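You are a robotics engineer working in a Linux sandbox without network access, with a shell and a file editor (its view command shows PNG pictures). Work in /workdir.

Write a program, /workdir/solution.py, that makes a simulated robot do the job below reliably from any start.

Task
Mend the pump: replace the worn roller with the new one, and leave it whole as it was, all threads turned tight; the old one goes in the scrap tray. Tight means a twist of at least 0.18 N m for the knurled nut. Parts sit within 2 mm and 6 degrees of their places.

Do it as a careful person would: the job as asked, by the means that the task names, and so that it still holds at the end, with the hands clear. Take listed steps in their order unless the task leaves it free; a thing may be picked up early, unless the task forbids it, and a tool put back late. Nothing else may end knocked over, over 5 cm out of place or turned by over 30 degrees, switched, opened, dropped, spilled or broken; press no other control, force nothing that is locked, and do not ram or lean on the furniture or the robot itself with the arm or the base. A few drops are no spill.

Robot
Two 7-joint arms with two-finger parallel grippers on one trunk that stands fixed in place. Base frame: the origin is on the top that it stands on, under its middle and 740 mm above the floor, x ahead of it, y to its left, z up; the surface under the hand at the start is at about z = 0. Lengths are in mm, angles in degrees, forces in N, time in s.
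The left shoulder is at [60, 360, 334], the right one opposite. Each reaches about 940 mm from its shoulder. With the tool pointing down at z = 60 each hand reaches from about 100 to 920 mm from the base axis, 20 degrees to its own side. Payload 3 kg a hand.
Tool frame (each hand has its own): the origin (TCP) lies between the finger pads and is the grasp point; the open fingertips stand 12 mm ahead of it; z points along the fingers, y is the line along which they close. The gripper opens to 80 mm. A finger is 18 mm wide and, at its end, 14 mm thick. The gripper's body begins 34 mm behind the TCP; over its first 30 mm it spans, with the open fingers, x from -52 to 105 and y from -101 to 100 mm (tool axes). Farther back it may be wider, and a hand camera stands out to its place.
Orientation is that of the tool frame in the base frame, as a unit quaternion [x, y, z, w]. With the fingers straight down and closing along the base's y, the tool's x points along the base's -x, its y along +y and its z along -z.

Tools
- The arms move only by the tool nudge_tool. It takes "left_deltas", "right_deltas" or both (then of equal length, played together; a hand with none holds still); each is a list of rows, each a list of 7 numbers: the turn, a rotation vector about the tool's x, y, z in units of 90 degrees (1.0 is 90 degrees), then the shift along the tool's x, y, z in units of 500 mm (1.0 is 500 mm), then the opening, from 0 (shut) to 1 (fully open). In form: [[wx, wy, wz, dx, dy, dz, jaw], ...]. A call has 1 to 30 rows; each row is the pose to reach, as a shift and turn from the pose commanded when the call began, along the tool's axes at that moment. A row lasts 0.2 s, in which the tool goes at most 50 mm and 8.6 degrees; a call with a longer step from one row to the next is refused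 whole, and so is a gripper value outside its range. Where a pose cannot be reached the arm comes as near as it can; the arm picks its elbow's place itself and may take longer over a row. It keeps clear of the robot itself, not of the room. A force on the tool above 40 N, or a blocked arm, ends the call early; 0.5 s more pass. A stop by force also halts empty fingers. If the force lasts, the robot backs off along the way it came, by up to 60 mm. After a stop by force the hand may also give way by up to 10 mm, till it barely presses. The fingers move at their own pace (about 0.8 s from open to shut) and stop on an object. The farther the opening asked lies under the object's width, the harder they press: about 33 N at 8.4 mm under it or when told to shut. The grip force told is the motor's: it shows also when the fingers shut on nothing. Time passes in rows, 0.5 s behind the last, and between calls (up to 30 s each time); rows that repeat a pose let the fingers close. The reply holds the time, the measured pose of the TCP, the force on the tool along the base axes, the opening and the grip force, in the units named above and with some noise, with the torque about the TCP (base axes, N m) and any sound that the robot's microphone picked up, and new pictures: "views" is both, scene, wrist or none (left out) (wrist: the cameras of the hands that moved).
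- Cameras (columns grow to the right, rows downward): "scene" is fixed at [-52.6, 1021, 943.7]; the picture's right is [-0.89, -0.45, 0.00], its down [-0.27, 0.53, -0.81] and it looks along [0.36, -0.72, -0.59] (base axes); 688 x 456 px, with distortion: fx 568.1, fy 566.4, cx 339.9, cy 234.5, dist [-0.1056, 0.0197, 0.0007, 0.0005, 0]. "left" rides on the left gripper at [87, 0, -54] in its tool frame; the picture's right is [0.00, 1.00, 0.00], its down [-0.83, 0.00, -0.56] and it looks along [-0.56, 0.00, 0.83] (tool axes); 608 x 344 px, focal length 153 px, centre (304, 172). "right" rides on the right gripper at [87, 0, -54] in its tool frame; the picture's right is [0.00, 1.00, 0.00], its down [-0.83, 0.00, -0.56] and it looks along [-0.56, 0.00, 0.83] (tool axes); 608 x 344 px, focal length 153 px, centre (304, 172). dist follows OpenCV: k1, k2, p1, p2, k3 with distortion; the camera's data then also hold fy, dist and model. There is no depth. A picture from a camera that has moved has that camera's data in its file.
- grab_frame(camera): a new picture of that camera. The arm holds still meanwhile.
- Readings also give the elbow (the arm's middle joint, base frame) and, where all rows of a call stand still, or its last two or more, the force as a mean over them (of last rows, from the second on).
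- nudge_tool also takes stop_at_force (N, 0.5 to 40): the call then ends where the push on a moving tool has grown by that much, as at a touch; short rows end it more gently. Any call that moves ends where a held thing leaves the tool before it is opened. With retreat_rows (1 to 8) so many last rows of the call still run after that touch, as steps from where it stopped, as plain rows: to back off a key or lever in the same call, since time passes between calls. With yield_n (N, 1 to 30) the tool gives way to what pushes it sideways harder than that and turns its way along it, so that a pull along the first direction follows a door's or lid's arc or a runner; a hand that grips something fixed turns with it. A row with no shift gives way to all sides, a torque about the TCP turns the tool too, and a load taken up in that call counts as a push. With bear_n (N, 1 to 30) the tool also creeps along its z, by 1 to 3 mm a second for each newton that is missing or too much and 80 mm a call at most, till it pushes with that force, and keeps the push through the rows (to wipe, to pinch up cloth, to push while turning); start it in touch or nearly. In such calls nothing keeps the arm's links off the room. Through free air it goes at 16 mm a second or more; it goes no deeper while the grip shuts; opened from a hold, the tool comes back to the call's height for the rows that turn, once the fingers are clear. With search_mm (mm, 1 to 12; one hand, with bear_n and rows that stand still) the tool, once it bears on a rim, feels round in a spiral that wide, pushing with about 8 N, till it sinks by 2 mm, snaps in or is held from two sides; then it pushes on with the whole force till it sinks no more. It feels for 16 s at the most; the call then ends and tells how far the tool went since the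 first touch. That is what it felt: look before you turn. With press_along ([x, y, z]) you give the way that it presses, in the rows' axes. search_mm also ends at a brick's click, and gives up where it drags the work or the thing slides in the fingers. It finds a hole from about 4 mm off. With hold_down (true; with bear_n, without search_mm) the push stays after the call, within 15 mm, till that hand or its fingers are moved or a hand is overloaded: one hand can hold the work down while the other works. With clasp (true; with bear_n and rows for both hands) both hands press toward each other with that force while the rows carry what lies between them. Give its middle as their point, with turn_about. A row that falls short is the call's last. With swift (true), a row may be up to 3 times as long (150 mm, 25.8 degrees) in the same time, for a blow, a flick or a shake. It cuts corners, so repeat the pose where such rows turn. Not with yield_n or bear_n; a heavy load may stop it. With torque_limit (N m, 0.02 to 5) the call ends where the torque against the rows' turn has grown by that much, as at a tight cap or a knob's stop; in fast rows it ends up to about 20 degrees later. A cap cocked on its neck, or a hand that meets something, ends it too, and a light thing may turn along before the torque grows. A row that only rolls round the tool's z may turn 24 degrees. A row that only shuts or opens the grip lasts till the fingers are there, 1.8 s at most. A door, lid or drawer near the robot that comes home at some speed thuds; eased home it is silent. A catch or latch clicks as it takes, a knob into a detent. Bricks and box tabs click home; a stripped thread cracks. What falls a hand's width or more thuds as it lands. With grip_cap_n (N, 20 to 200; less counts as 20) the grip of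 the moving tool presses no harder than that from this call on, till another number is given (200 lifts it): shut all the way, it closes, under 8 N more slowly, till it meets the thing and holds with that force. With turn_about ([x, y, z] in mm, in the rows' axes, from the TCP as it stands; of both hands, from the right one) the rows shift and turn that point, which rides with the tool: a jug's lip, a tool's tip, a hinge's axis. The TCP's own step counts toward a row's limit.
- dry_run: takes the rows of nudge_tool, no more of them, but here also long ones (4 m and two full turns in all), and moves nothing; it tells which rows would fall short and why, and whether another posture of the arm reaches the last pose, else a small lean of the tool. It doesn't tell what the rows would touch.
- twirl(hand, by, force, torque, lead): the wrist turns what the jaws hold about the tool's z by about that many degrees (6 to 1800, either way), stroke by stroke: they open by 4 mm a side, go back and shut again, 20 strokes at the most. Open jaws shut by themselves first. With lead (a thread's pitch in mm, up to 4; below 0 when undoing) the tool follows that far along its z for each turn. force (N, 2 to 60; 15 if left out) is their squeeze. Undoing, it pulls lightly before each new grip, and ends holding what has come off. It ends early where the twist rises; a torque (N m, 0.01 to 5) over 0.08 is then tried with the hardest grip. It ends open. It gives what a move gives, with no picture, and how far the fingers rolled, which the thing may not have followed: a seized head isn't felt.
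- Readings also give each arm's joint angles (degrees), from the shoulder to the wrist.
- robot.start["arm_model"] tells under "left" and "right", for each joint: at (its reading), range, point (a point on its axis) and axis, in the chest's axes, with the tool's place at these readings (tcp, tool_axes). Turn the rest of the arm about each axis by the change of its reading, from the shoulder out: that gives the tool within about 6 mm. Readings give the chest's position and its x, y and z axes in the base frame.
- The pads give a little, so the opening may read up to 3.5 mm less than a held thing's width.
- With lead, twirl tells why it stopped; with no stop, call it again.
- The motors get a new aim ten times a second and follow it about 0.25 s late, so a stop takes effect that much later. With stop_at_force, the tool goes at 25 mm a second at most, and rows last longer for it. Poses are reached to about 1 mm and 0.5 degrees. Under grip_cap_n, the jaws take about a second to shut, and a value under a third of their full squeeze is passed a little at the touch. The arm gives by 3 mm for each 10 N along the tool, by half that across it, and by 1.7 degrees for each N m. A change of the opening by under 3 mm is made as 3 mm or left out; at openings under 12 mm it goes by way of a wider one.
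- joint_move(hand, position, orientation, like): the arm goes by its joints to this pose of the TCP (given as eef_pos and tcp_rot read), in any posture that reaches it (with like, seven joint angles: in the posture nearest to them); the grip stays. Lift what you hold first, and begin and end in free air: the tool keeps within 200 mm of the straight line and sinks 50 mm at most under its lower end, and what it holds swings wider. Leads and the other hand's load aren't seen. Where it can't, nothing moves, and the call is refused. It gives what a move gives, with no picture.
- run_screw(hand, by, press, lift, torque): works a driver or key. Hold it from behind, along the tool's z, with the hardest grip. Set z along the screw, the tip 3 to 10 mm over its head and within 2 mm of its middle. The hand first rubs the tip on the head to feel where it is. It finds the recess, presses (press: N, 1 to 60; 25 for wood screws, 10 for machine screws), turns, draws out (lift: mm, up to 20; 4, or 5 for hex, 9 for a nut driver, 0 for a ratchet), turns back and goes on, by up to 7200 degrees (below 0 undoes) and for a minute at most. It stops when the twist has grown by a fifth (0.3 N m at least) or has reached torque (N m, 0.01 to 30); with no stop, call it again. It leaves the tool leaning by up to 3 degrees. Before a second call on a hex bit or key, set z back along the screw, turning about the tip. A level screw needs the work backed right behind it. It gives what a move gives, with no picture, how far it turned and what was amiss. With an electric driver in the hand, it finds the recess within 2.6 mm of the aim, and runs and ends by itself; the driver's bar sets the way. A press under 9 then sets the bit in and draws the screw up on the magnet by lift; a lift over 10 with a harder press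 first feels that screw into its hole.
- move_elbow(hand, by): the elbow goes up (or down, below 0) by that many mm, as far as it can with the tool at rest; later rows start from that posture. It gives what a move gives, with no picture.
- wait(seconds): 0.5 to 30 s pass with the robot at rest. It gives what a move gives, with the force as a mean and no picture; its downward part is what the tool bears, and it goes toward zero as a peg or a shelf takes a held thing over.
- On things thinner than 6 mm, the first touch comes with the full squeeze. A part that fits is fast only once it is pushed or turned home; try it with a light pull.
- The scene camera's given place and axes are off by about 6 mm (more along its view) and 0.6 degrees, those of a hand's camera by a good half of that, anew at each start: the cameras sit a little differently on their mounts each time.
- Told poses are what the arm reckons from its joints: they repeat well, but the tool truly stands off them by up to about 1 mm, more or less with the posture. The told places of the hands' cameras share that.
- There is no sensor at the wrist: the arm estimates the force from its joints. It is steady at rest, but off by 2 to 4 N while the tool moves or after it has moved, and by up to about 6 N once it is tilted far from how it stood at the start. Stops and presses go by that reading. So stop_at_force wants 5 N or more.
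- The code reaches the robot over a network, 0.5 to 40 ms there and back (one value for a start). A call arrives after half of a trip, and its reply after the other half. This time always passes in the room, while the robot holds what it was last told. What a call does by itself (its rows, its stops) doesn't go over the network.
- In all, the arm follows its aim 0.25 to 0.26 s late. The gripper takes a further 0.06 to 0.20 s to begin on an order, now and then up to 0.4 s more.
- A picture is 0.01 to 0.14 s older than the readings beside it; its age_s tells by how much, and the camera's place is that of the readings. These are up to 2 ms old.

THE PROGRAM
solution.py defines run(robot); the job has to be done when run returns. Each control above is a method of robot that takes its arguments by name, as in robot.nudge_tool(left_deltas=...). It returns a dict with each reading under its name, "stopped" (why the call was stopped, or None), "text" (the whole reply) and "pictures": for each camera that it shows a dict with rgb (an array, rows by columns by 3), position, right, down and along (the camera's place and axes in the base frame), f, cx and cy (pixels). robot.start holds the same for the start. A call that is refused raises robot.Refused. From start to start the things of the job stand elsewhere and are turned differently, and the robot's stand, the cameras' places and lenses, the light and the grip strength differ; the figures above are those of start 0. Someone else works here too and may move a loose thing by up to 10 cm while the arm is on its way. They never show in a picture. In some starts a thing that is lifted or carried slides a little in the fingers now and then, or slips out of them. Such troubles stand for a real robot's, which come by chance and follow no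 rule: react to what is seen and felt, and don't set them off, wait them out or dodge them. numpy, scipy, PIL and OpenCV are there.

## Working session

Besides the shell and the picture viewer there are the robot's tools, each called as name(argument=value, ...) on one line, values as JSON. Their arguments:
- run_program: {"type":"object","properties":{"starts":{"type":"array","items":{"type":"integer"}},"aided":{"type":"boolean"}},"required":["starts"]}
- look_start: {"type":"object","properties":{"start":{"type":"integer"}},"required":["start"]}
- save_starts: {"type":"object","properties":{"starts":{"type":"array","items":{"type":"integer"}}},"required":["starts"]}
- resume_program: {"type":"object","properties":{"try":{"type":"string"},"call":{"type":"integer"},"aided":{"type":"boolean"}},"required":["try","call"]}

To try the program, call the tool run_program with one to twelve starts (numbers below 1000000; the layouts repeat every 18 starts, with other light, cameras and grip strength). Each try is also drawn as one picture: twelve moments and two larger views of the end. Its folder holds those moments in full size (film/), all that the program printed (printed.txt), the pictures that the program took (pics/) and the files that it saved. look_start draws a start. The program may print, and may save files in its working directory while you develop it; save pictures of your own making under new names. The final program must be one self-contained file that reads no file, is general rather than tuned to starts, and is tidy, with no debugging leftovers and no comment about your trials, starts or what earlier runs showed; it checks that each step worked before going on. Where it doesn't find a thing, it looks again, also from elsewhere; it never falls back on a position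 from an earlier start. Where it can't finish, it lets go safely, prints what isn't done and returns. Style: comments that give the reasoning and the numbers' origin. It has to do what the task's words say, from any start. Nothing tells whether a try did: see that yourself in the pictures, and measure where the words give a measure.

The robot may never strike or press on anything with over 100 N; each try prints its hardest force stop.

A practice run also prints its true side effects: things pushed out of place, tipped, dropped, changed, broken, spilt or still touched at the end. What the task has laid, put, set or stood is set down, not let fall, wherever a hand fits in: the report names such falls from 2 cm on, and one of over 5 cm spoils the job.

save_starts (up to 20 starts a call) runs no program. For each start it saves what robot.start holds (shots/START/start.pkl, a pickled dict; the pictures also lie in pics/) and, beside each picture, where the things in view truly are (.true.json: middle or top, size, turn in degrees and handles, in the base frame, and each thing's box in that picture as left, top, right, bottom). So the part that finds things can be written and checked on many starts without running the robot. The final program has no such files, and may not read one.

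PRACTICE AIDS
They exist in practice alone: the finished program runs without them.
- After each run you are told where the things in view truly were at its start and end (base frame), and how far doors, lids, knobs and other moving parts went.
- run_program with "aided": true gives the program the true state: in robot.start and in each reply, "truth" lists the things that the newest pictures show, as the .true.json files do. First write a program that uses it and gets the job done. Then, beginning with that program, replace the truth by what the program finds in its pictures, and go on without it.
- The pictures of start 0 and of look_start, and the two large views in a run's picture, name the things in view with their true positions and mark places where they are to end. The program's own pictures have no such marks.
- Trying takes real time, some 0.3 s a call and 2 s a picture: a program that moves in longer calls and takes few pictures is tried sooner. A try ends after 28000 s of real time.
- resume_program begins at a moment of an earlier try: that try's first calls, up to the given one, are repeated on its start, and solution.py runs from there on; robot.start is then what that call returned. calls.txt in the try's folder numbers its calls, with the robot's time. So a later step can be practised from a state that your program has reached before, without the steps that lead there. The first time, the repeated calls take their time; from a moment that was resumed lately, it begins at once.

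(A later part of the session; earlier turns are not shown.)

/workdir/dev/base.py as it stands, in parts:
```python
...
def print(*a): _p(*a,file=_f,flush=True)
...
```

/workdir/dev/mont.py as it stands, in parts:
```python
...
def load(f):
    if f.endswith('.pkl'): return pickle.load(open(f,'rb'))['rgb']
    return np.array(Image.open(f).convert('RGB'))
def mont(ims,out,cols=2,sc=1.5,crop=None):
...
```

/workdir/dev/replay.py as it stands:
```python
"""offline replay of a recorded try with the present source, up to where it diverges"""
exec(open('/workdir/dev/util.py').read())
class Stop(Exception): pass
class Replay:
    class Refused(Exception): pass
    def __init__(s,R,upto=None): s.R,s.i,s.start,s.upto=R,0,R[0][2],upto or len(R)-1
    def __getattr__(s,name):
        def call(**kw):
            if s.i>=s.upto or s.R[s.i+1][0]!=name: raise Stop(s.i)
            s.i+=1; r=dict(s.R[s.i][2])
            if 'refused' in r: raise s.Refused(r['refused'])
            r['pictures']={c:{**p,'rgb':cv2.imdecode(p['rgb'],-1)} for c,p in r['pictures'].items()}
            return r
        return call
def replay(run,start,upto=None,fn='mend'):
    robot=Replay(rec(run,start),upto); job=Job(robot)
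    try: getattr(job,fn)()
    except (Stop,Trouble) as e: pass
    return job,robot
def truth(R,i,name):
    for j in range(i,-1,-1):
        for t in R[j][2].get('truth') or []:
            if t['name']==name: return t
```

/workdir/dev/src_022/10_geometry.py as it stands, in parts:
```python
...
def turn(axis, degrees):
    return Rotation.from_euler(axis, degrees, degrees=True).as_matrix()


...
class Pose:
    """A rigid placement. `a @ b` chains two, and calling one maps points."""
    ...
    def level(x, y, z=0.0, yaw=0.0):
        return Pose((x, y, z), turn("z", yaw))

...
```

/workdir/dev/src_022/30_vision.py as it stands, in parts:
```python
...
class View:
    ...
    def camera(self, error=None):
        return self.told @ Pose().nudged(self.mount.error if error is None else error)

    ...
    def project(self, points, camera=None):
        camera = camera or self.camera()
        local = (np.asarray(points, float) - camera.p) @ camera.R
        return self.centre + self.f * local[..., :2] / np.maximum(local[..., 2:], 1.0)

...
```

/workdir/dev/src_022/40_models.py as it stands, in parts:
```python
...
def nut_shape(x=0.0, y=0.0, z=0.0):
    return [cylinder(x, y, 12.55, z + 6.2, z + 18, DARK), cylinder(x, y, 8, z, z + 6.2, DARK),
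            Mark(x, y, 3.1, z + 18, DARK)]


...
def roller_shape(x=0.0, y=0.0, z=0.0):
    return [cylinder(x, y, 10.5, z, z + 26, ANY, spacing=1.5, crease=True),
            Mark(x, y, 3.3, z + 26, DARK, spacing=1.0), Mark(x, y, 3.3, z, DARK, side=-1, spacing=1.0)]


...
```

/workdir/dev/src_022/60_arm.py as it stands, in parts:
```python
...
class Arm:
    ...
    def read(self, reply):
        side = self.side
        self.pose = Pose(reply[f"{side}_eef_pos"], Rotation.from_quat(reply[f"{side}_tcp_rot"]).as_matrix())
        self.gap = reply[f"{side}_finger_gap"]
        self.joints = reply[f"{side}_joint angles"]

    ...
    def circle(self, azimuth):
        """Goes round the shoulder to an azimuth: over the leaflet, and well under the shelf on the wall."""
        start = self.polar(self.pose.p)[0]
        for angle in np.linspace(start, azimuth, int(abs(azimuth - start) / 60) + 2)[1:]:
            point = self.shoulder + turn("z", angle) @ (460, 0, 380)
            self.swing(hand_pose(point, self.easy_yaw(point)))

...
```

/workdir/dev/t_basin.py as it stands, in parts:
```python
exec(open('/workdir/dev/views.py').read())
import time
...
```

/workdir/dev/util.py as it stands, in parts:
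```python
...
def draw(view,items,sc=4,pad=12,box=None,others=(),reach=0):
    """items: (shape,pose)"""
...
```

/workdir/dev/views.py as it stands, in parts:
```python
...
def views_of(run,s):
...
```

View /tmp/m.png

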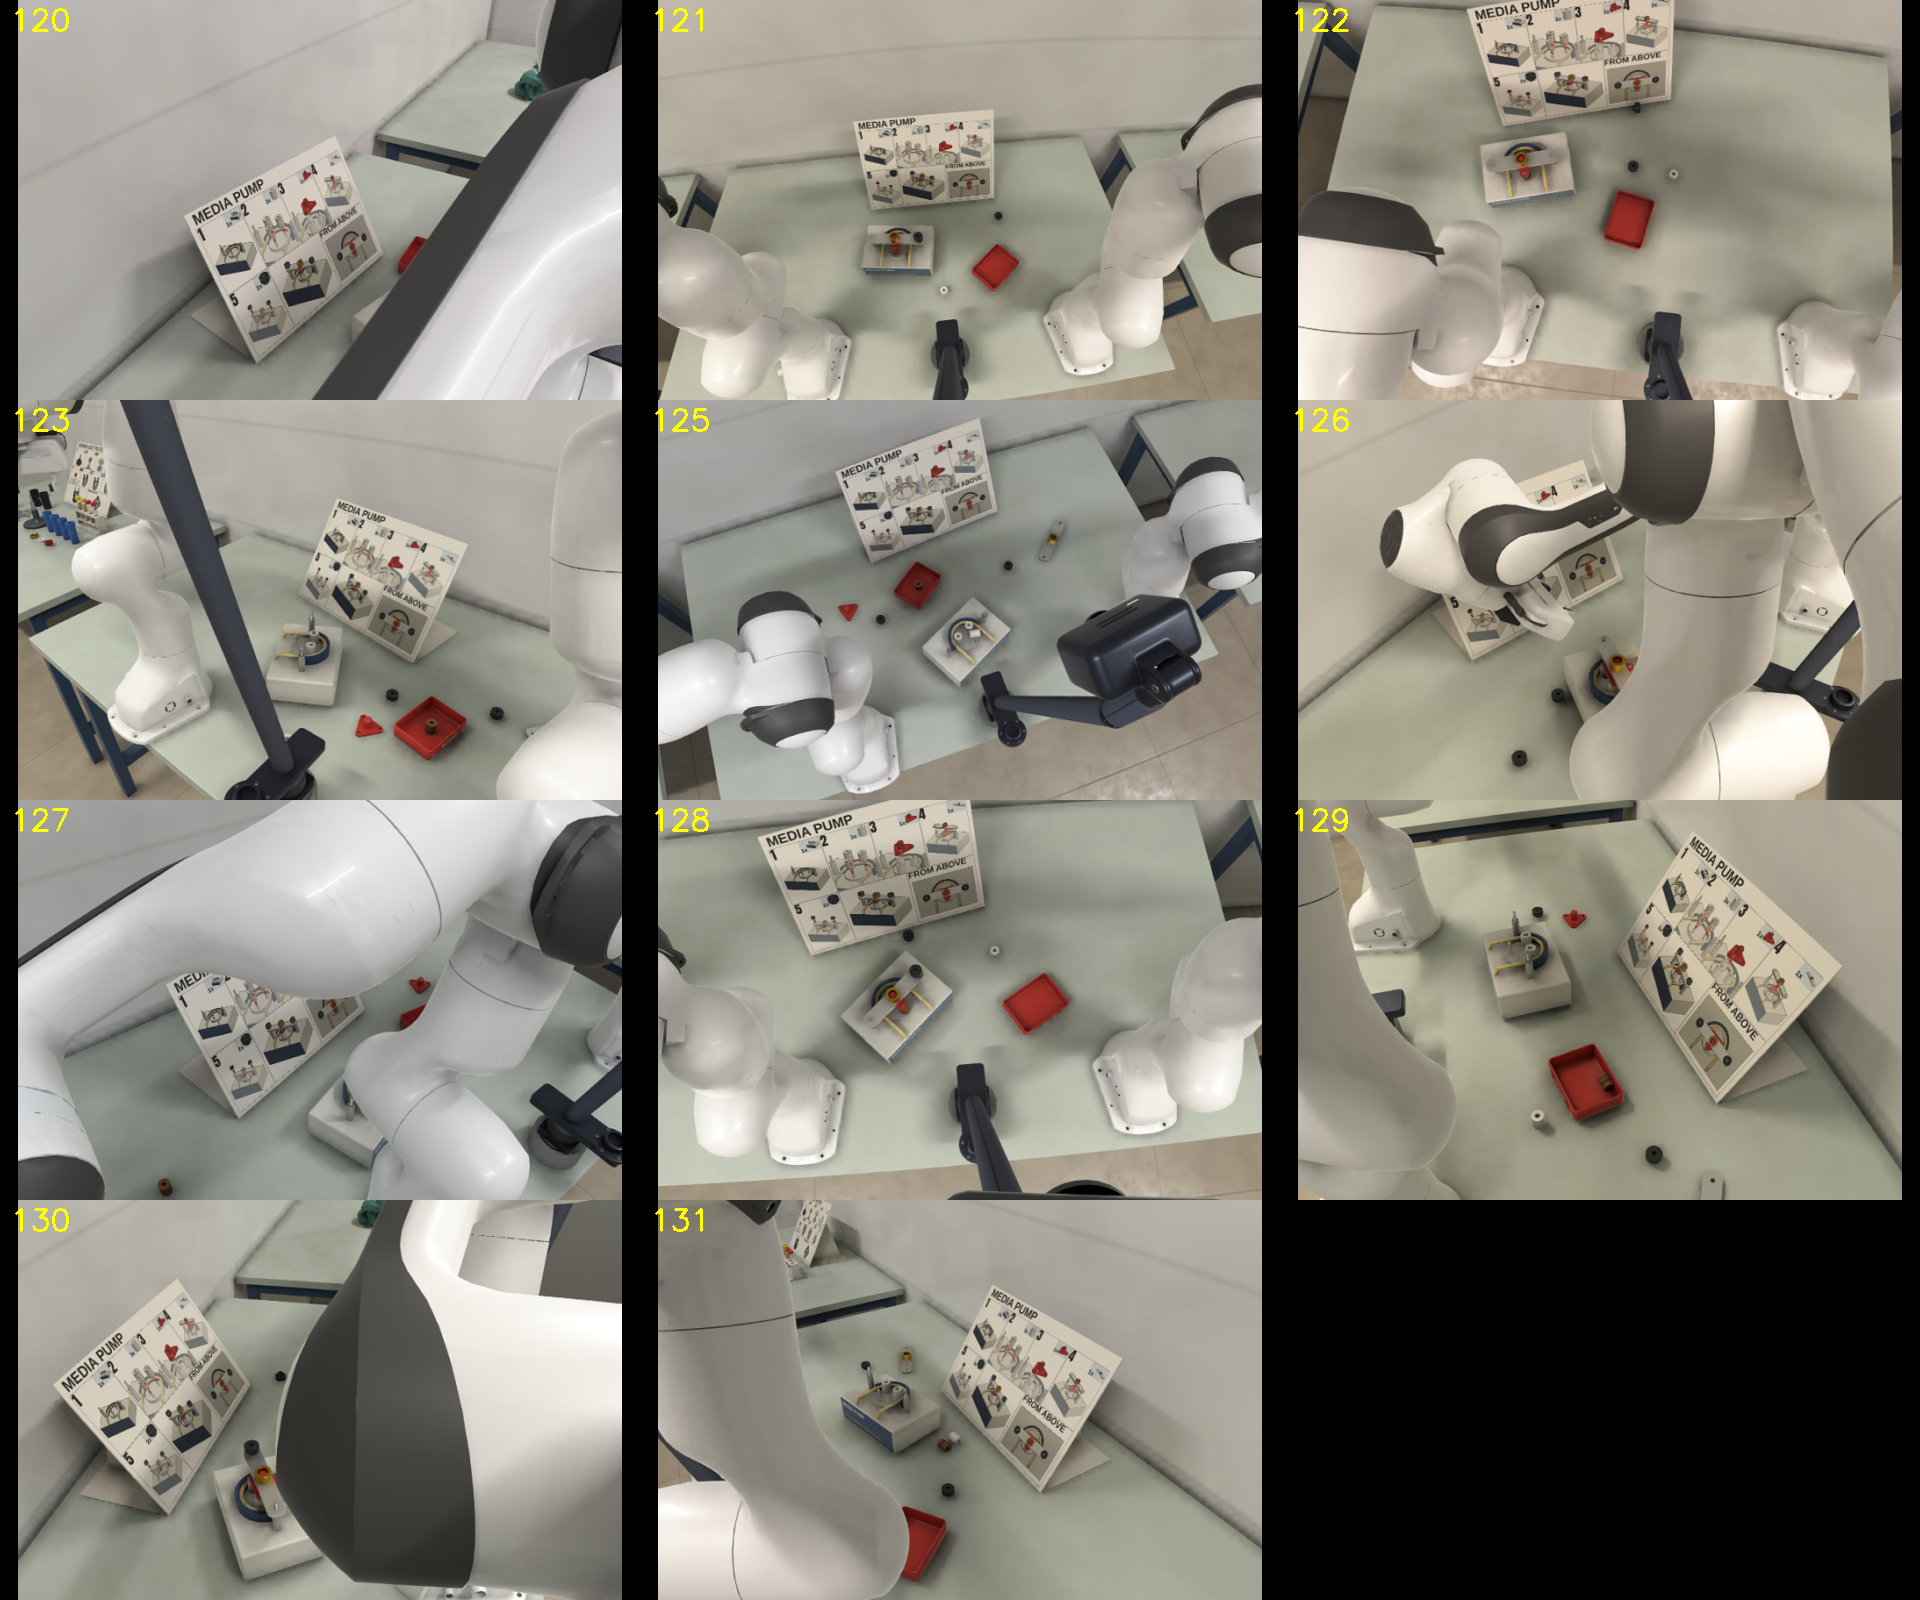

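```bash
cd /workdir && for s in 120 121 122 123 125 127 128 130; do echo "=== $s"; n=$(grep DROP runs/023_start$s/log.txt | tail -1 | awk '{print $1}'); awk -v a=$n '$1>=a' runs/023_start$s/log.txt | grep -E "search|follow (kn|new|worn)|Trouble|pick_up|set_aside" | sed -E 's/ +/ /g' | cut -c1-150 | head -14; done; cat dev/views.py dev/mont.py
```

```text
=== 120
195 312.8 = search knurled nut 2 view195 False None 361,-128,0/t0:0.20 369,-124,7/t54:0.28 361,-139,13/t90:0.34 366,-131,18/t180:0.35 328,-153,4/t0:0.
198 317.1 = search knurled nut 2 view198 True [497.3 -187.0 12.5 y145.5 t90.0] 490,-194,0/t0:0.63 493,-203,7/t54:0.69 497,-187,13/t90:0.76 497,-187,18
198 317.1 pick_up knurled nut 2 [276.5 -34.2 117.2]
198 317.1 !! Trouble there is no room for the hand round the knurled nut 2
=== 121
119 192.7 = search knurled nut 1 view119 False None 280,-199,0/t0:0.43 274,-202,7/t54:0.44 275,-187,13/t90:0.49 278,-203,18/t180:0.40 629,325,0/t0:0.2
122 198.2 = search knurled nut 1 view122 True [593.5 232.8 6.5 y-144.7 t54.0] 280,-208,0/t0:0.38 281,-220,7/t54:0.53 258,-209,13/t90:0.42 281,-207,18/
122 198.2 pick_up knurled nut 1 [317. 186.2 117. ]
150 237.7 !! Trouble there is no room for the hand round the knurled nut 1
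=== 122
238 429.5 = search knurled nut 2 view238 True [371.6 379.1 71.0 y-24.9 t54.0] 41,26,0/t0:0.28 49,34,7/t54:0.28 51,28,13/t90:0.22 33,22,18/t180:0.21 38
238 429.5 pick_up knurled nut 2 [373.8 279.5 117.2]
267 471.6 !! Trouble there is no room for the hand round the knurled nut 2
=== 123
315 517.9 = search bridge view315 True [422.9 -187.6 0.0 y154.5 t0.0] 423,-188,0/t0:0.81 416,-199,15/t93:0.64
315 517.9 pick_up bridge [275.1 172.6 108.5]
318 521.2 = search bridge view318 False [422.6 -187.7 0.0 y154.2 t0.0] 423,-188,0/t0:0.87 416,-200,15/t93:0.55
320 527.5 = search bridge view320 False [422.8 -188.0 0.0 y154.5 t0.0] 423,-188,0/t0:0.89 437,-178,15/t93:0.39
324 533.8 set_aside bridge right [275.1 172.6 108.5]
347 568.8 set_aside roller plate right [274.7 173. 101.2]
379 618.6 = follow worn roller view379 ([282.5 -125.7 4.0 y-178.4 t0.0] 0.97)
379 618.6 pick_up new roller [263.9 193.1 74.7]
385 624.8 = follow new roller view385 ([154.0 20.0 0.0 y0.0 t0.0] 0.87)
390 635.0 = follow new roller view390 ([160.1 17.7 0.0 y0.0 t0.0] 0.11)
390 635.0 = search new roller view390 False [154.0 20.0 0.0 y0.0 t0.0] 217,-24,0/t0:0.42
393 637.8 = follow new roller view393 ([160.4 20.3 0.0 y0.0 t0.0] 0.02)
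393 637.8 = search new roller view393 True [90.4 74.4 0.0 y0.0 t0.0] 90,74,0/t0:0.96
423 677.7 !! Trouble there is no room for the hand round the new roller
=== 125
327 515.4 = search new roller view327 False None 375,-174,0/t0:0.36 384,-190,10/t90:0.46 377,-288,0/t0:0.30 398,-319,10/t90:0.36 88,122,0/t0:0.38 96,1
330 520.9 = search new roller view330 True [378.6 -172.7 0.0 y0.0 t0.0] 150,-113,0/t0:1.00 132,-96,10/t90:0.00 341,219,0/t0:0.73 335,235,10/t90:0.59 3
330 520.9 pick_up new roller [170.4 5.7 76.3]
330 520.9 !! Trouble there is no room for the hand round the new roller
=== 127
295 482.8 = search worn roller view295 True [458.4 50.3 10.5 y153.6 t90.0] 449,36,0/t0:0.50 458,50,10/t90:0.82
295 482.8 pick_up worn roller [366.1 -32. 0. ]
330 530.1 = follow worn roller view330 ([459.4 50.4 10.5 y155.1 t90.0] 0.92)
330 530.1 = search worn roller view330 False [459.4 50.4 10.5 y155.1 t90.0] 456,44,0/t0:0.73 459,50,10/t90:0.92
332 536.6 = follow worn roller view332 ([458.8 49.8 10.5 y154.5 t90.0] 0.81)
332 536.6 = search worn roller view332 False [458.8 49.8 10.5 y154.5 t90.0] 453,38,0/t0:0.55 459,50,10/t90:0.81
338 544.8 set_aside worn roller left [366.1 -32. 0. ]
349 563.5 = follow worn roller view349 ([360.0 -301.4 0.0 y99.6 t0.0] 0.40)
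349 563.5 = search worn roller view349 True [325.2 -305.3 10.5 y-81.2 t90.0] 340,-303,0/t0:0.48 325,-305,10/t90:0.93
349 563.5 pick_up worn roller [366.1 -32. 0. ]
352 566.4 = follow worn roller view352 ([325.6 -305.4 10.5 y-80.2 t90.0] 0.98)
354 572.0 = follow worn roller view354 ([325.0 -305.8 10.5 y-80.8 t90.0] 0.82)
354 572.0 = search worn roller view354 False [325.0 -305.8 10.5 y-80.8 t90.0] 340,-304,0/t0:0.42 325,-306,10/t90:0.82
358 578.5 set_aside worn roller left [366.1 -32. 0. ]
=== 128
117 189.1 = search knurled nut 1 view117 True [248.0 103.9 82.5 y90.0 t180.0] 244,-212,0/t0:0.48 251,-226,7/t54:0.56 232,-209,13/t90:0.43 248,-214,18/
117 189.1 pick_up knurled nut 1 [176.3 187.4 117.7]
147 230.7 !! Trouble there is no room for the hand round the knurled nut 1
=== 130
120 198.4 = search knurled nut 1 view120 True [693.0 -66.8 12.5 y-13.4 t90.0] 697,-59,0/t0:0.57 695,-66,7/t54:0.45 693,-67,13/t90:0.61 703,-60,18/t180
120 198.4 pick_up knurled nut 1 [305.8 383. 116.9]
149 240.6 !! Trouble there is no room for the hand round the knurled nut 1
exec(open('/workdir/dev/replay.py').read())
import re
def views_of(run,s):
    R=rec(run,s); log=open(f'/workdir/runs/{run}_start{s}/log.txt').read()
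    mounts={'left':Mount(),'right':Mount()}
    for m in re.finditer(r'= calibrate (left|right) (\[.*?\])',log): mounts[m[1]].error=np.array(eval(m[2])); mounts[m[1]].known=True
    last=R[0][2]; out={}
    for i,(n,k,r) in enumerate(R):
        if n=='grab_frame':
            c=k['camera']; p={**r['pictures'][c]}; p['rgb']=cv2.imdecode(p['rgb'],-1)
            v=View(p,mounts[c],Pose(last[c+'_eef_pos'],Rotation.from_quat(last[c+'_tcp_rot']).as_matrix()),last[c+'_finger_gap']); v.d=p; v.truth=r.get('truth'); v.side=c
            if mounts[c].table_colour is None: v.tints()
            out[i]=v
        elif 'left_eef_pos' in r: last=r
    return R,log,out
import sys,pickle,numpy as np,cv2
from PIL import Image
def load(f):
    if f.endswith('.pkl'): return pickle.load(open(f,'rb'))['rgb']
    return np.array(Image.open(f).convert('RGB'))
def mont(ims,out,cols=2,sc=1.5,crop=None):
    o=[]
    for i in ims:
        if isinstance(i,str): i=load(i)
        if crop: i=i[crop[1]:crop[3],crop[0]:crop[2]]
        o.append(cv2.resize(i,None,fx=sc,fy=sc,interpolation=cv2.INTER_CUBIC))
    h=max(i.shape[0] for i in o); w=max(i.shape[1] for i in o)
    rows=(len(o)+cols-1)//cols
    M=np.zeros((rows*h,cols*w,3),np.uint8)
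    for k,i in enumerate(o): M[k//cols*h:k//cols*h+i.shape[0],k%cols*w:k%cols*w+i.shape[1]]=i
    Image.fromarray(M).save(out)
if __name__=='__main__':
    out,cols,sc,crop=sys.argv[1],int(sys.argv[2]),float(sys.argv[3]),sys.argv[4]
    mont(sys.argv[5:],out,cols,sc,None if crop=='-' else [int(v) for v in crop.split(',')])
```

```bash
cd /workdir && cat > dev/t_fp.py <<'E'
exec(open('/workdir/dev/views.py').read())
cases=[(120,198,'n',(497.3,-187,12.5,145.5,90)),(121,122,'n',(593.5,232.8,6.5,-144.7,54)),(122,238,'n',(371.6,379.1,71,-24.9,54)),(125,330,'r',(378.6,-172.7,0,0,0)),(128,117,'n',(248,103.9,82.5,90,180)),(130,120,'n',(693,-66.8,12.5,-13.4,90))]
ims=[]
for s,i,k,(x,y,z,yaw,t) in cases:
    R,log,V=views_of('023',s); v=V[i]
    po=Pose((x,y,z),turn('z',yaw)@turn('x',-t))
    im=draw(v,[(nut_shape() if k=='n' else roller_shape(),po)],sc=1.5,box=(0,0,608,344))
    cv2.putText(im,f'{s}',(5,25),0,0.9,(255,255,0),2)
    ims.append(im)
mont(ims,'/tmp/m.png',2,1)
E
python3 dev/t_fp.py
```

```text
(no output)
```

View /tmp/m.png

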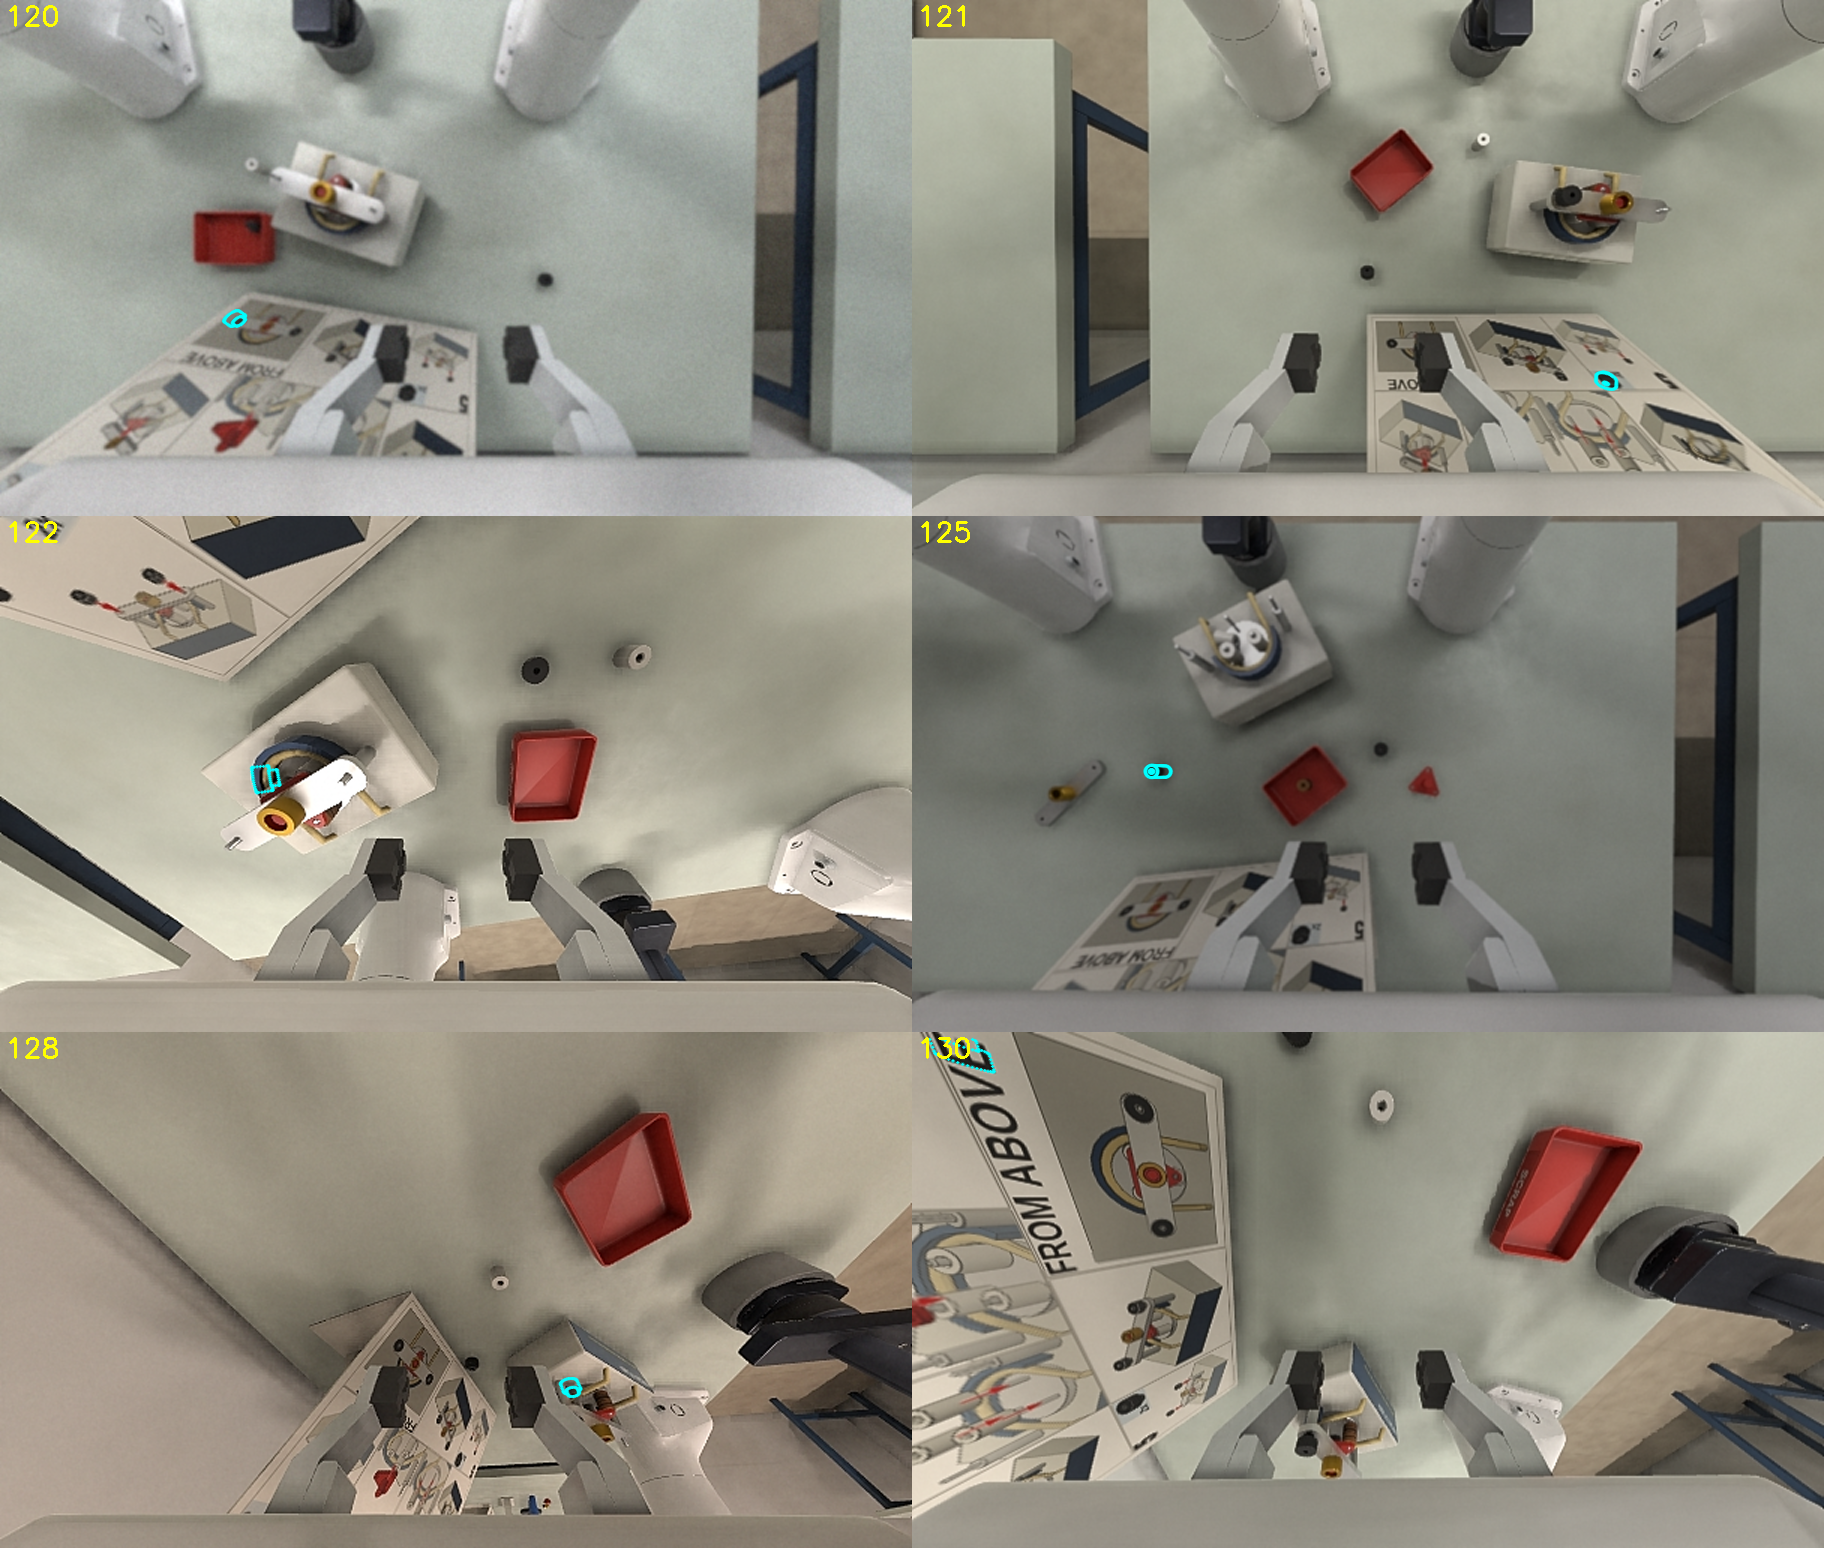

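```bash
cd /workdir && dev/lg 023 123 379 425 150 | grep -v "follow pump\|follow scrap"; python3 - <<'E'
exec(open('/workdir/dev/views.py').read())
R,log,V=views_of('023',123)
print(sorted(V)[-12:])
mont([V[i].d['rgb'] for i in (385,390,393,sorted(V)[-7])],'/tmp/m.png',2,1.4)
E
```

```text
379 618.6 = follow worn roller view379 ([282.5 -125.7 4.0 y-178.4 t0.0] 0.97)
379 618.6 = lay_down True
379 618.6 install new roller
379 618.6 put_on new roller 0.00
379 618.6 bring new roller [263.9 193.1 74.7] 
379 618.6 pick_up new roller [263.9 193.1 74.7]
380 619.6 . r 2 [282.8 -126.4 64.3] y-268.5 t0.3 F [-1.6 -0.3 -1.3] Tz -0.11 g 35.3/0 q [0 169 1 -46] 
380 619.6 approach new roller [156.3 19.3 65.0 y-90.0 t180.0]
381 621.3 . r 6 [282.3 -125.9 180.1] y-268.7 t0.3 F [-0.6 -1. -1.5] Tz -0.07 g 35.3/0 q [-2 169 -1 -44] 
382 622.2 . r 2 [282.7 -125.5 215.6] y-268.7 t0.3 F [-1.2 -0.3 -0.8] Tz -0.07 g 35.3/0 q [-2 167 -1 -44] 
383 623.7 . joint r 0 [155.8 19.3 215.4] y-269.8 t0.3 F [-0.5 -1.1 -0.8] Tz -0.20 g 35.3/0 q [74 2 156 0 -15] 
384 624.8 . r 3 [156.7 19. 179.7] y89.8 t0.3 F [-2.2 -0.1 -0.6] Tz -0.01 g 35.3/0 q [2 157 1 -15] 
385 624.8 = follow new roller view385 ([154.0 20.0 0.0 y0.0 t0.0] 0.87)
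386 625.8 . r 2 [156.8 18.9 215.4] y89.8 t0.3 F [-1.3 0.2 -1.6] Tz -0.25 g 35.3/0 q [2 156 1 -15] 
387 628.6 . joint r 0 [153.7 19.4 214.7] y-179.9 t0.3 F [-1.1 -0.8 0.3] Tz 0.00 g 35.3/0 q [76 0 156 0 -104] 
388 629.7 . r 3 [154.9 20.4 180.9] y-180.0 t0.3 F [-0.9 -0.5 0.9] Tz -0.03 g 35.3/0 q [0 157 0 -104] 
389 635.0 . r 12 stop=8.0 [152.5 20. 64. ] y-180.0 t0.2 F [-1.2 0.5 -0.2] Tz -0.16 g 35.3/0 q [2 157 -1 -103] 
390 635.0 = follow new roller view390 ([160.1 17.7 0.0 y0.0 t0.0] 0.11)
390 635.0 = search new roller view390 False [154.0 20.0 0.0 y0.0 t0.0] 217,-24,0/t0:0.42
391 636.2 . r 2 [152.7 20. 64.1] y-180.0 t0.3 F [-1.1 0.3 -0.2] Tz -0.16 g 35.3/0 q [2 157 -1 -103] 
391 636.2 approach new roller [154.0 20.0 65.0 y-0.0 t180.0]
392 637.8 . r 5 [154.5 19.2 180.1] y-180.0 t0.2 F [-0.6 -0.1 -0.6] Tz -0.10 g 35.3/0 q [4 157 1 -105] 
393 637.8 = follow new roller view393 ([160.4 20.3 0.0 y0.0 t0.0] 0.02)
393 637.8 = search new roller view393 True [90.4 74.4 0.0 y0.0 t0.0] 90,74,0/t0:0.96
393 637.8 park
394 639.6 . r 5 [154.3 18.4 330. ] y-180.0 t0.2 F [0. 0.1 -0.4] Tz -0.13 g 35.3/0 q [1 147 1 -104] 
395 641.9 . joint r 0 [462.8 -137.1 380.6] y74.0 t0.0 F [-1.7 -0.3 -0.3] Tz -0.01 g 35.3/0 q [29 0 130 0 -45] 
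396 644.7 . joint r 0 [497.8 -501.4 379.8] y27.0 t0.0 F [-1.4 -0.9 -0.8] Tz -0.17 g 35.3/0 q [-18 0 130 0 -45] 
397 646.8 . joint r 0 [254.1 -776.7 379.7] y-20.0 t0.1 F [-0.1 -0.8 -0.1] Tz -0.19 g 35.3/0 q [-67 2 130 0 -45] 
398 649.4 . joint r 0 [-111.5 -786.8 380. ] y-66.9 t0.1 F [-1. -0.4 -0.1] Tz 0.11 g 35.3/0 q [-110 -2 130 -1 -45] 
399 651.4 . joint l 0 [38.3 819.5 379.9] y47.8 t0.3 F [-0.8 2.4 -0.5] Tz -0.04 g 79.9/0 q [-95 2 130 0 -45] 
400 653.6 . joint l 0 [377.7 693.1 379.8] y1.5 t0.2 F [-0.2 1.3 0.9] Tz -0.08 g 79.9/0 q [-46 0 130 0 -45] 
401 655.6 . joint l 0 [519.7 359.6 380. ] y-45.0 t0.1 F [-1.5 0.4 0.3] Tz -0.02 g 79.9/0 q [0 0 130 0 -45] 
402 657.8 . joint l 0 [419.7 200.4 330.2] y0.1 t33.8 F [-2.1 3.3 0.7] Tz 0.12 g 79.9/0 q [35 -16 124 9 18] 
403 657.8 calibrate
404 659.8 . joint l 0 [298. 153.6 254.2] y4.0 t0.0 F [-0.9 1.8 -0.1] Tz 0.14 g 79.9/0 q [41 0 166 0 45] 
406 661.2 . l 4 [300. 156.4 168.8] y4.4 t0.1 F [-0.5 0.9 -1.9] Tz 0.36 g 79.9/0 q [0 171 0 45] 
408 662.5 . l 3 [299.9 156.3 215.6] y4.5 t0.1 F [-1. -0.7 0. ] Tz -0.18 g 79.9/0 q [0 169 0 44] 
409 664.0 . joint l 0 [302. 157.7 215.2] y-29.9 t0.1 F [-1.4 0.4 -0.2] Tz -0.07 g 79.9/0 q [39 1 168 1 9] 
410 665.1 . l 3 [301.5 158.2 169. ] y-29.8 t0.1 F [-2.7 0.4 0. ] Tz 0.02 g 79.9/0 q [1 171 1 10] 
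412 666.4 . l 3 [300.8 158.1 215.2] y-29.8 t0.1 F [-0.2 -0.3 0. ] Tz -0.01 g 79.9/0 q [1 169 1 9] 
413 668.2 . joint l 0 [298.4 154. 215. ] y-76.0 t0.2 F [0.1 0.4 -0.3] Tz 0.06 g 79.9/0 q [41 0 168 0 -35] 
414 669.3 . l 3 [298.4 154.2 169.5] y-75.4 t0.2 F [-2.2 0.5 -0.4] Tz 0.15 g 79.9/0 q [0 171 0 -35] 
416 670.6 . l 3 [298.7 153.6 214.3] y-75.4 t0.4 F [-1.1 0.5 -1.1] Tz -0.08 g 79.9/0 q [0 169 0 -35] 
417 672.5 . joint l 0 [298.2 154.1 214.6] y-125.9 t0.3 F [0. 1.3 -0.8] Tz -0.05 g 79.9/0 q [42 -2 169 -1 -85] 
418 673.6 . l 3 [298.1 154.5 170.1] y-125.7 t0.5 F [-1.4 3.1 0.4] Tz 0.06 g 79.9/0 q [-1 171 -2 -84] 
420 674.7 . l 2 [298.2 154.5 215. ] y-125.7 t0.4 F [-2.7 1.8 1.9] Tz -0.17 g 79.9/0 q [-1 168 -1 -84] 
421 676.6 . joint l 0 [298.1 154.4 214.8] y-175.9 t0.1 F [-0.2 3.4 -1.8] Tz -0.10 g 79.9/0 q [42 -1 169 -1 -134] 
422 677.7 . l 3 [298. 153.5 169.6] y-175.9 t0.1 F [0.1 0.4 -0.7] Tz 0.12 g 79.9/0 q [-1 171 -1 -134] 
423 677.7 = calibrate left [0.99, -1.69, -7.55, -0.12, 0.06, -0.07] [276.6 172.4 -0.2 y-151.5 t0.1] 0.92
423 677.7 !! Trouble there is no room for the hand round the new roller
423 677.7 withdraw
424 679.0 . l 2 [298.1 153.5 169.9] y-175.9 t0.1 F [0.1 0.5 -0.8] Tz 0.13 g 79.9/0 q [-1 171 -1 -134] 
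425 680.5 . l 5 [298.1 154. 330.5] y-175.9 t0.1 F [0.3 -0.5 -1.7] Tz -0.21 g 79.9/0 q [-2 158 -1 -134] 
[373, 379, 385, 390, 393, 403, 405, 407, 411, 415, 419, 423]
```

View /tmp/m.png

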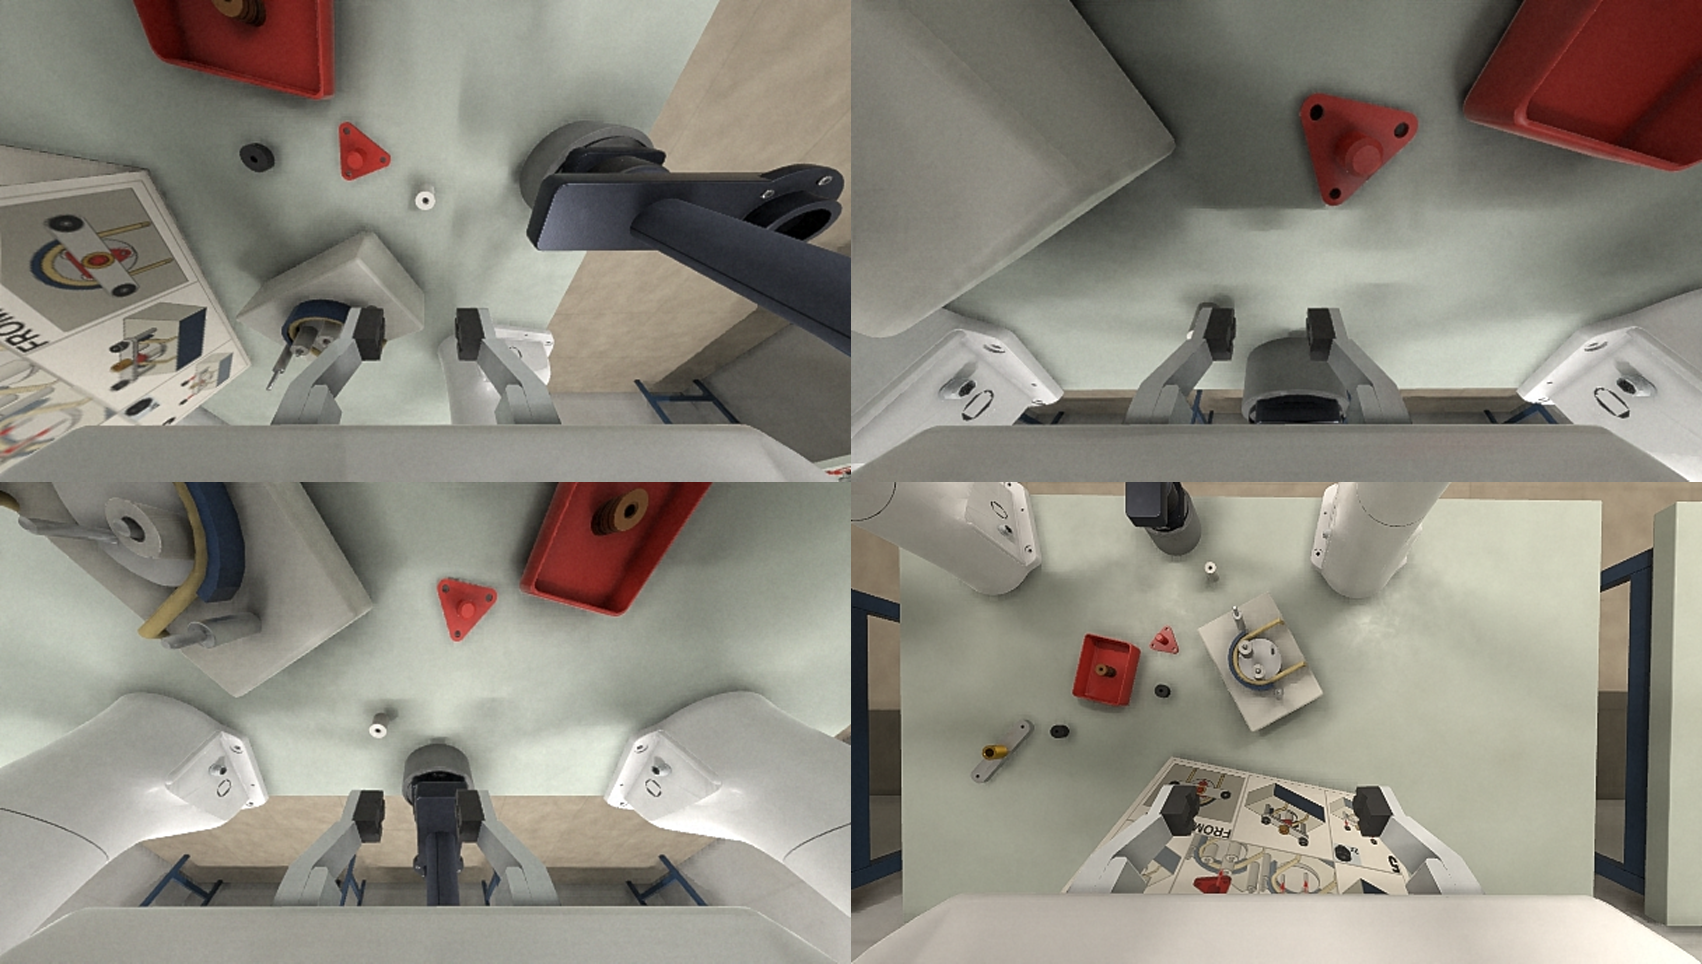

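```bash
cd /workdir; python3 - <<'E'
import json,glob
for s in range(18):
    d=json.load(open(glob.glob(f'/workdir/shots/{s}/pics/*scene*.true.json')[0]))
    L=d if isinstance(d,list) else d.get('things') or d
    for t in L:
        if t['name']=='leaflet': print(s,{k:v for k,v in t.items() if k!='name'})
E
```

```text
0 {'centre': [610.0, -41.0, 133.0], 'size': [420.0, 193.0, 265.0], 'yaw': -109.0, 'tilt': 0, 'foot_top_z': [0.0, 265.0], 'box': [214, 122, 375, 289]}
1 {'centre': [557.0, 266.0, 133.0], 'size': [420.0, 193.0, 265.0], 'yaw': -77.0, 'tilt': 0, 'foot_top_z': [0.0, 265.0], 'box': [182, 137, 394, 387]}
2 {'centre': [508.0, 152.0, 133.0], 'size': [420.0, 193.0, 265.0], 'yaw': -78.0, 'tilt': 0, 'foot_top_z': [0.0, 265.0], 'box': [341, 110, 522, 317]}
3 {'centre': [624.0, -57.0, 133.0], 'size': [420.0, 193.0, 265.0], 'yaw': -83.0, 'tilt': 0, 'foot_top_z': [0.0, 265.0], 'box': [208, 76, 395, 237]}
4 {'centre': [602.0, 127.0, 133.0], 'size': [420.0, 193.0, 265.0], 'yaw': -94.0, 'tilt': 0, 'foot_top_z': [0.0, 265.0], 'box': [74, 99, 278, 354]}
5 {'centre': [636.0, -9.0, 133.0], 'size': [420.0, 193.0, 265.0], 'yaw': -92.0, 'tilt': 0, 'foot_top_z': [0.0, 265.0], 'box': [164, 96, 375, 332]}
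6 {'centre': [565.0, 182.0, 133.0], 'size': [420.0, 193.0, 265.0], 'yaw': -102.0, 'tilt': 0, 'foot_top_z': [0.0, 265.0], 'box': [329, 116, 488, 305]}
7 {'centre': [610.0, 147.0, 133.0], 'size': [420.0, 193.0, 265.0], 'yaw': -90.0, 'tilt': 0, 'foot_top_z': [0.0, 265.0], 'box': [395, 84, 629, 331]}
8 {'centre': [605.0, -32.0, 133.0], 'size': [420.0, 193.0, 265.0], 'yaw': -92.0, 'tilt': 0, 'foot_top_z': [0.0, 265.0], 'box': [88, -10, 371, 205]}
9 {'centre': [603.0, 130.0, 133.0], 'size': [420.0, 193.0, 265.0], 'yaw': -89.0, 'tilt': 0, 'foot_top_z': [0.0, 265.0], 'box': [-11, 178, 256, 402]}
10 {'centre': [587.0, 185.0, 133.0], 'size': [420.0, 193.0, 265.0], 'yaw': -86.0, 'tilt': 0, 'foot_top_z': [0.0, 265.0], 'box': [352, 125, 548, 352]}
11 {'centre': [567.0, 119.0, 133.0], 'size': [420.0, 193.0, 265.0], 'yaw': -70.0, 'tilt': 0, 'foot_top_z': [0.0, 265.0], 'box': [271, 142, 438, 312]}
12 {'centre': [578.0, 15.0, 133.0], 'size': [420.0, 193.0, 265.0], 'yaw': -100.0, 'tilt': 0, 'foot_top_z': [0.0, 265.0], 'box': [62, 170, 307, 440]}
13 {'centre': [577.0, 10.0, 133.0], 'size': [420.0, 193.0, 265.0], 'yaw': -90.0, 'tilt': 0, 'foot_top_z': [0.0, 265.0], 'box': [57, 47, 307, 295]}
14 {'centre': [620.0, 252.0, 133.0], 'size': [420.0, 193.0, 265.0], 'yaw': -74.0, 'tilt': 0, 'foot_top_z': [0.0, 265.0], 'box': [164, 109, 362, 345]}
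15 {'centre': [584.0, 181.0, 133.0], 'size': [420.0, 193.0, 265.0], 'yaw': -101.0, 'tilt': 0, 'foot_top_z': [0.0, 265.0], 'box': [345, 93, 528, 297]}
16 {'centre': [526.0, 17.0, 133.0], 'size': [420.0, 193.0, 265.0], 'yaw': -85.0, 'tilt': 0, 'foot_top_z': [0.0, 265.0], 'box': [71, 6, 349, 235]}
17 {'centre': [643.0, -2.0, 133.0], 'size': [420.0, 193.0, 265.0], 'yaw': -84.0, 'tilt': 0, 'foot_top_z': [0.0, 265.0], 'box': [210, 32, 393, 175]}
```

```bash
cd /workdir && cat > dev/t_leaf.py <<'E'
exec(open('/workdir/dev/views.py').read())
ims=[]
for s,ids in [(121,(122,)),(123,(385,403)),(130,(120,)),(122,(238,)),(128,(117,))]:
    R,log,V=views_of('023',s)
    t=[t for v in V.values() for t in v.truth or [] if t['name']=='leaflet'][0]
    po=Pose.level(*t['centre'][:2],0,t['yaw']+90)
    for i in ids:
        v=V[i]; im=cv2.resize(v.d['rgb'],None,fx=1.5,fy=1.5,interpolation=cv2.INTER_CUBIC)
        def line(a,b,c):
            P=po(np.linspace(a,b,60)); ok=(P-v.camera().p)@v.camera().R[:,2]>20
            for p in (v.project(P[ok])+.5)*1.5-.5:
                if abs(p).max()<3000: cv2.circle(im,(int(p[0]*16),int(p[1]*16)),14,c,-1,cv2.LINE_AA,4)
        line((-96.5,-210,0),(-96.5,210,0),(255,0,0))
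        for y in (-210,210):
            line((-96.5,y,0),(44,y,265),(255,0,0)); line((-96.5,y,0),(96.5,y,0),(0,0,255))
        line((44,-210,265),(44,210,265),(255,0,0))
        ims.append(im)
mont(ims,'/tmp/m.png',2,1)
E
python3 dev/t_leaf.py
```

```text
(no output)
```

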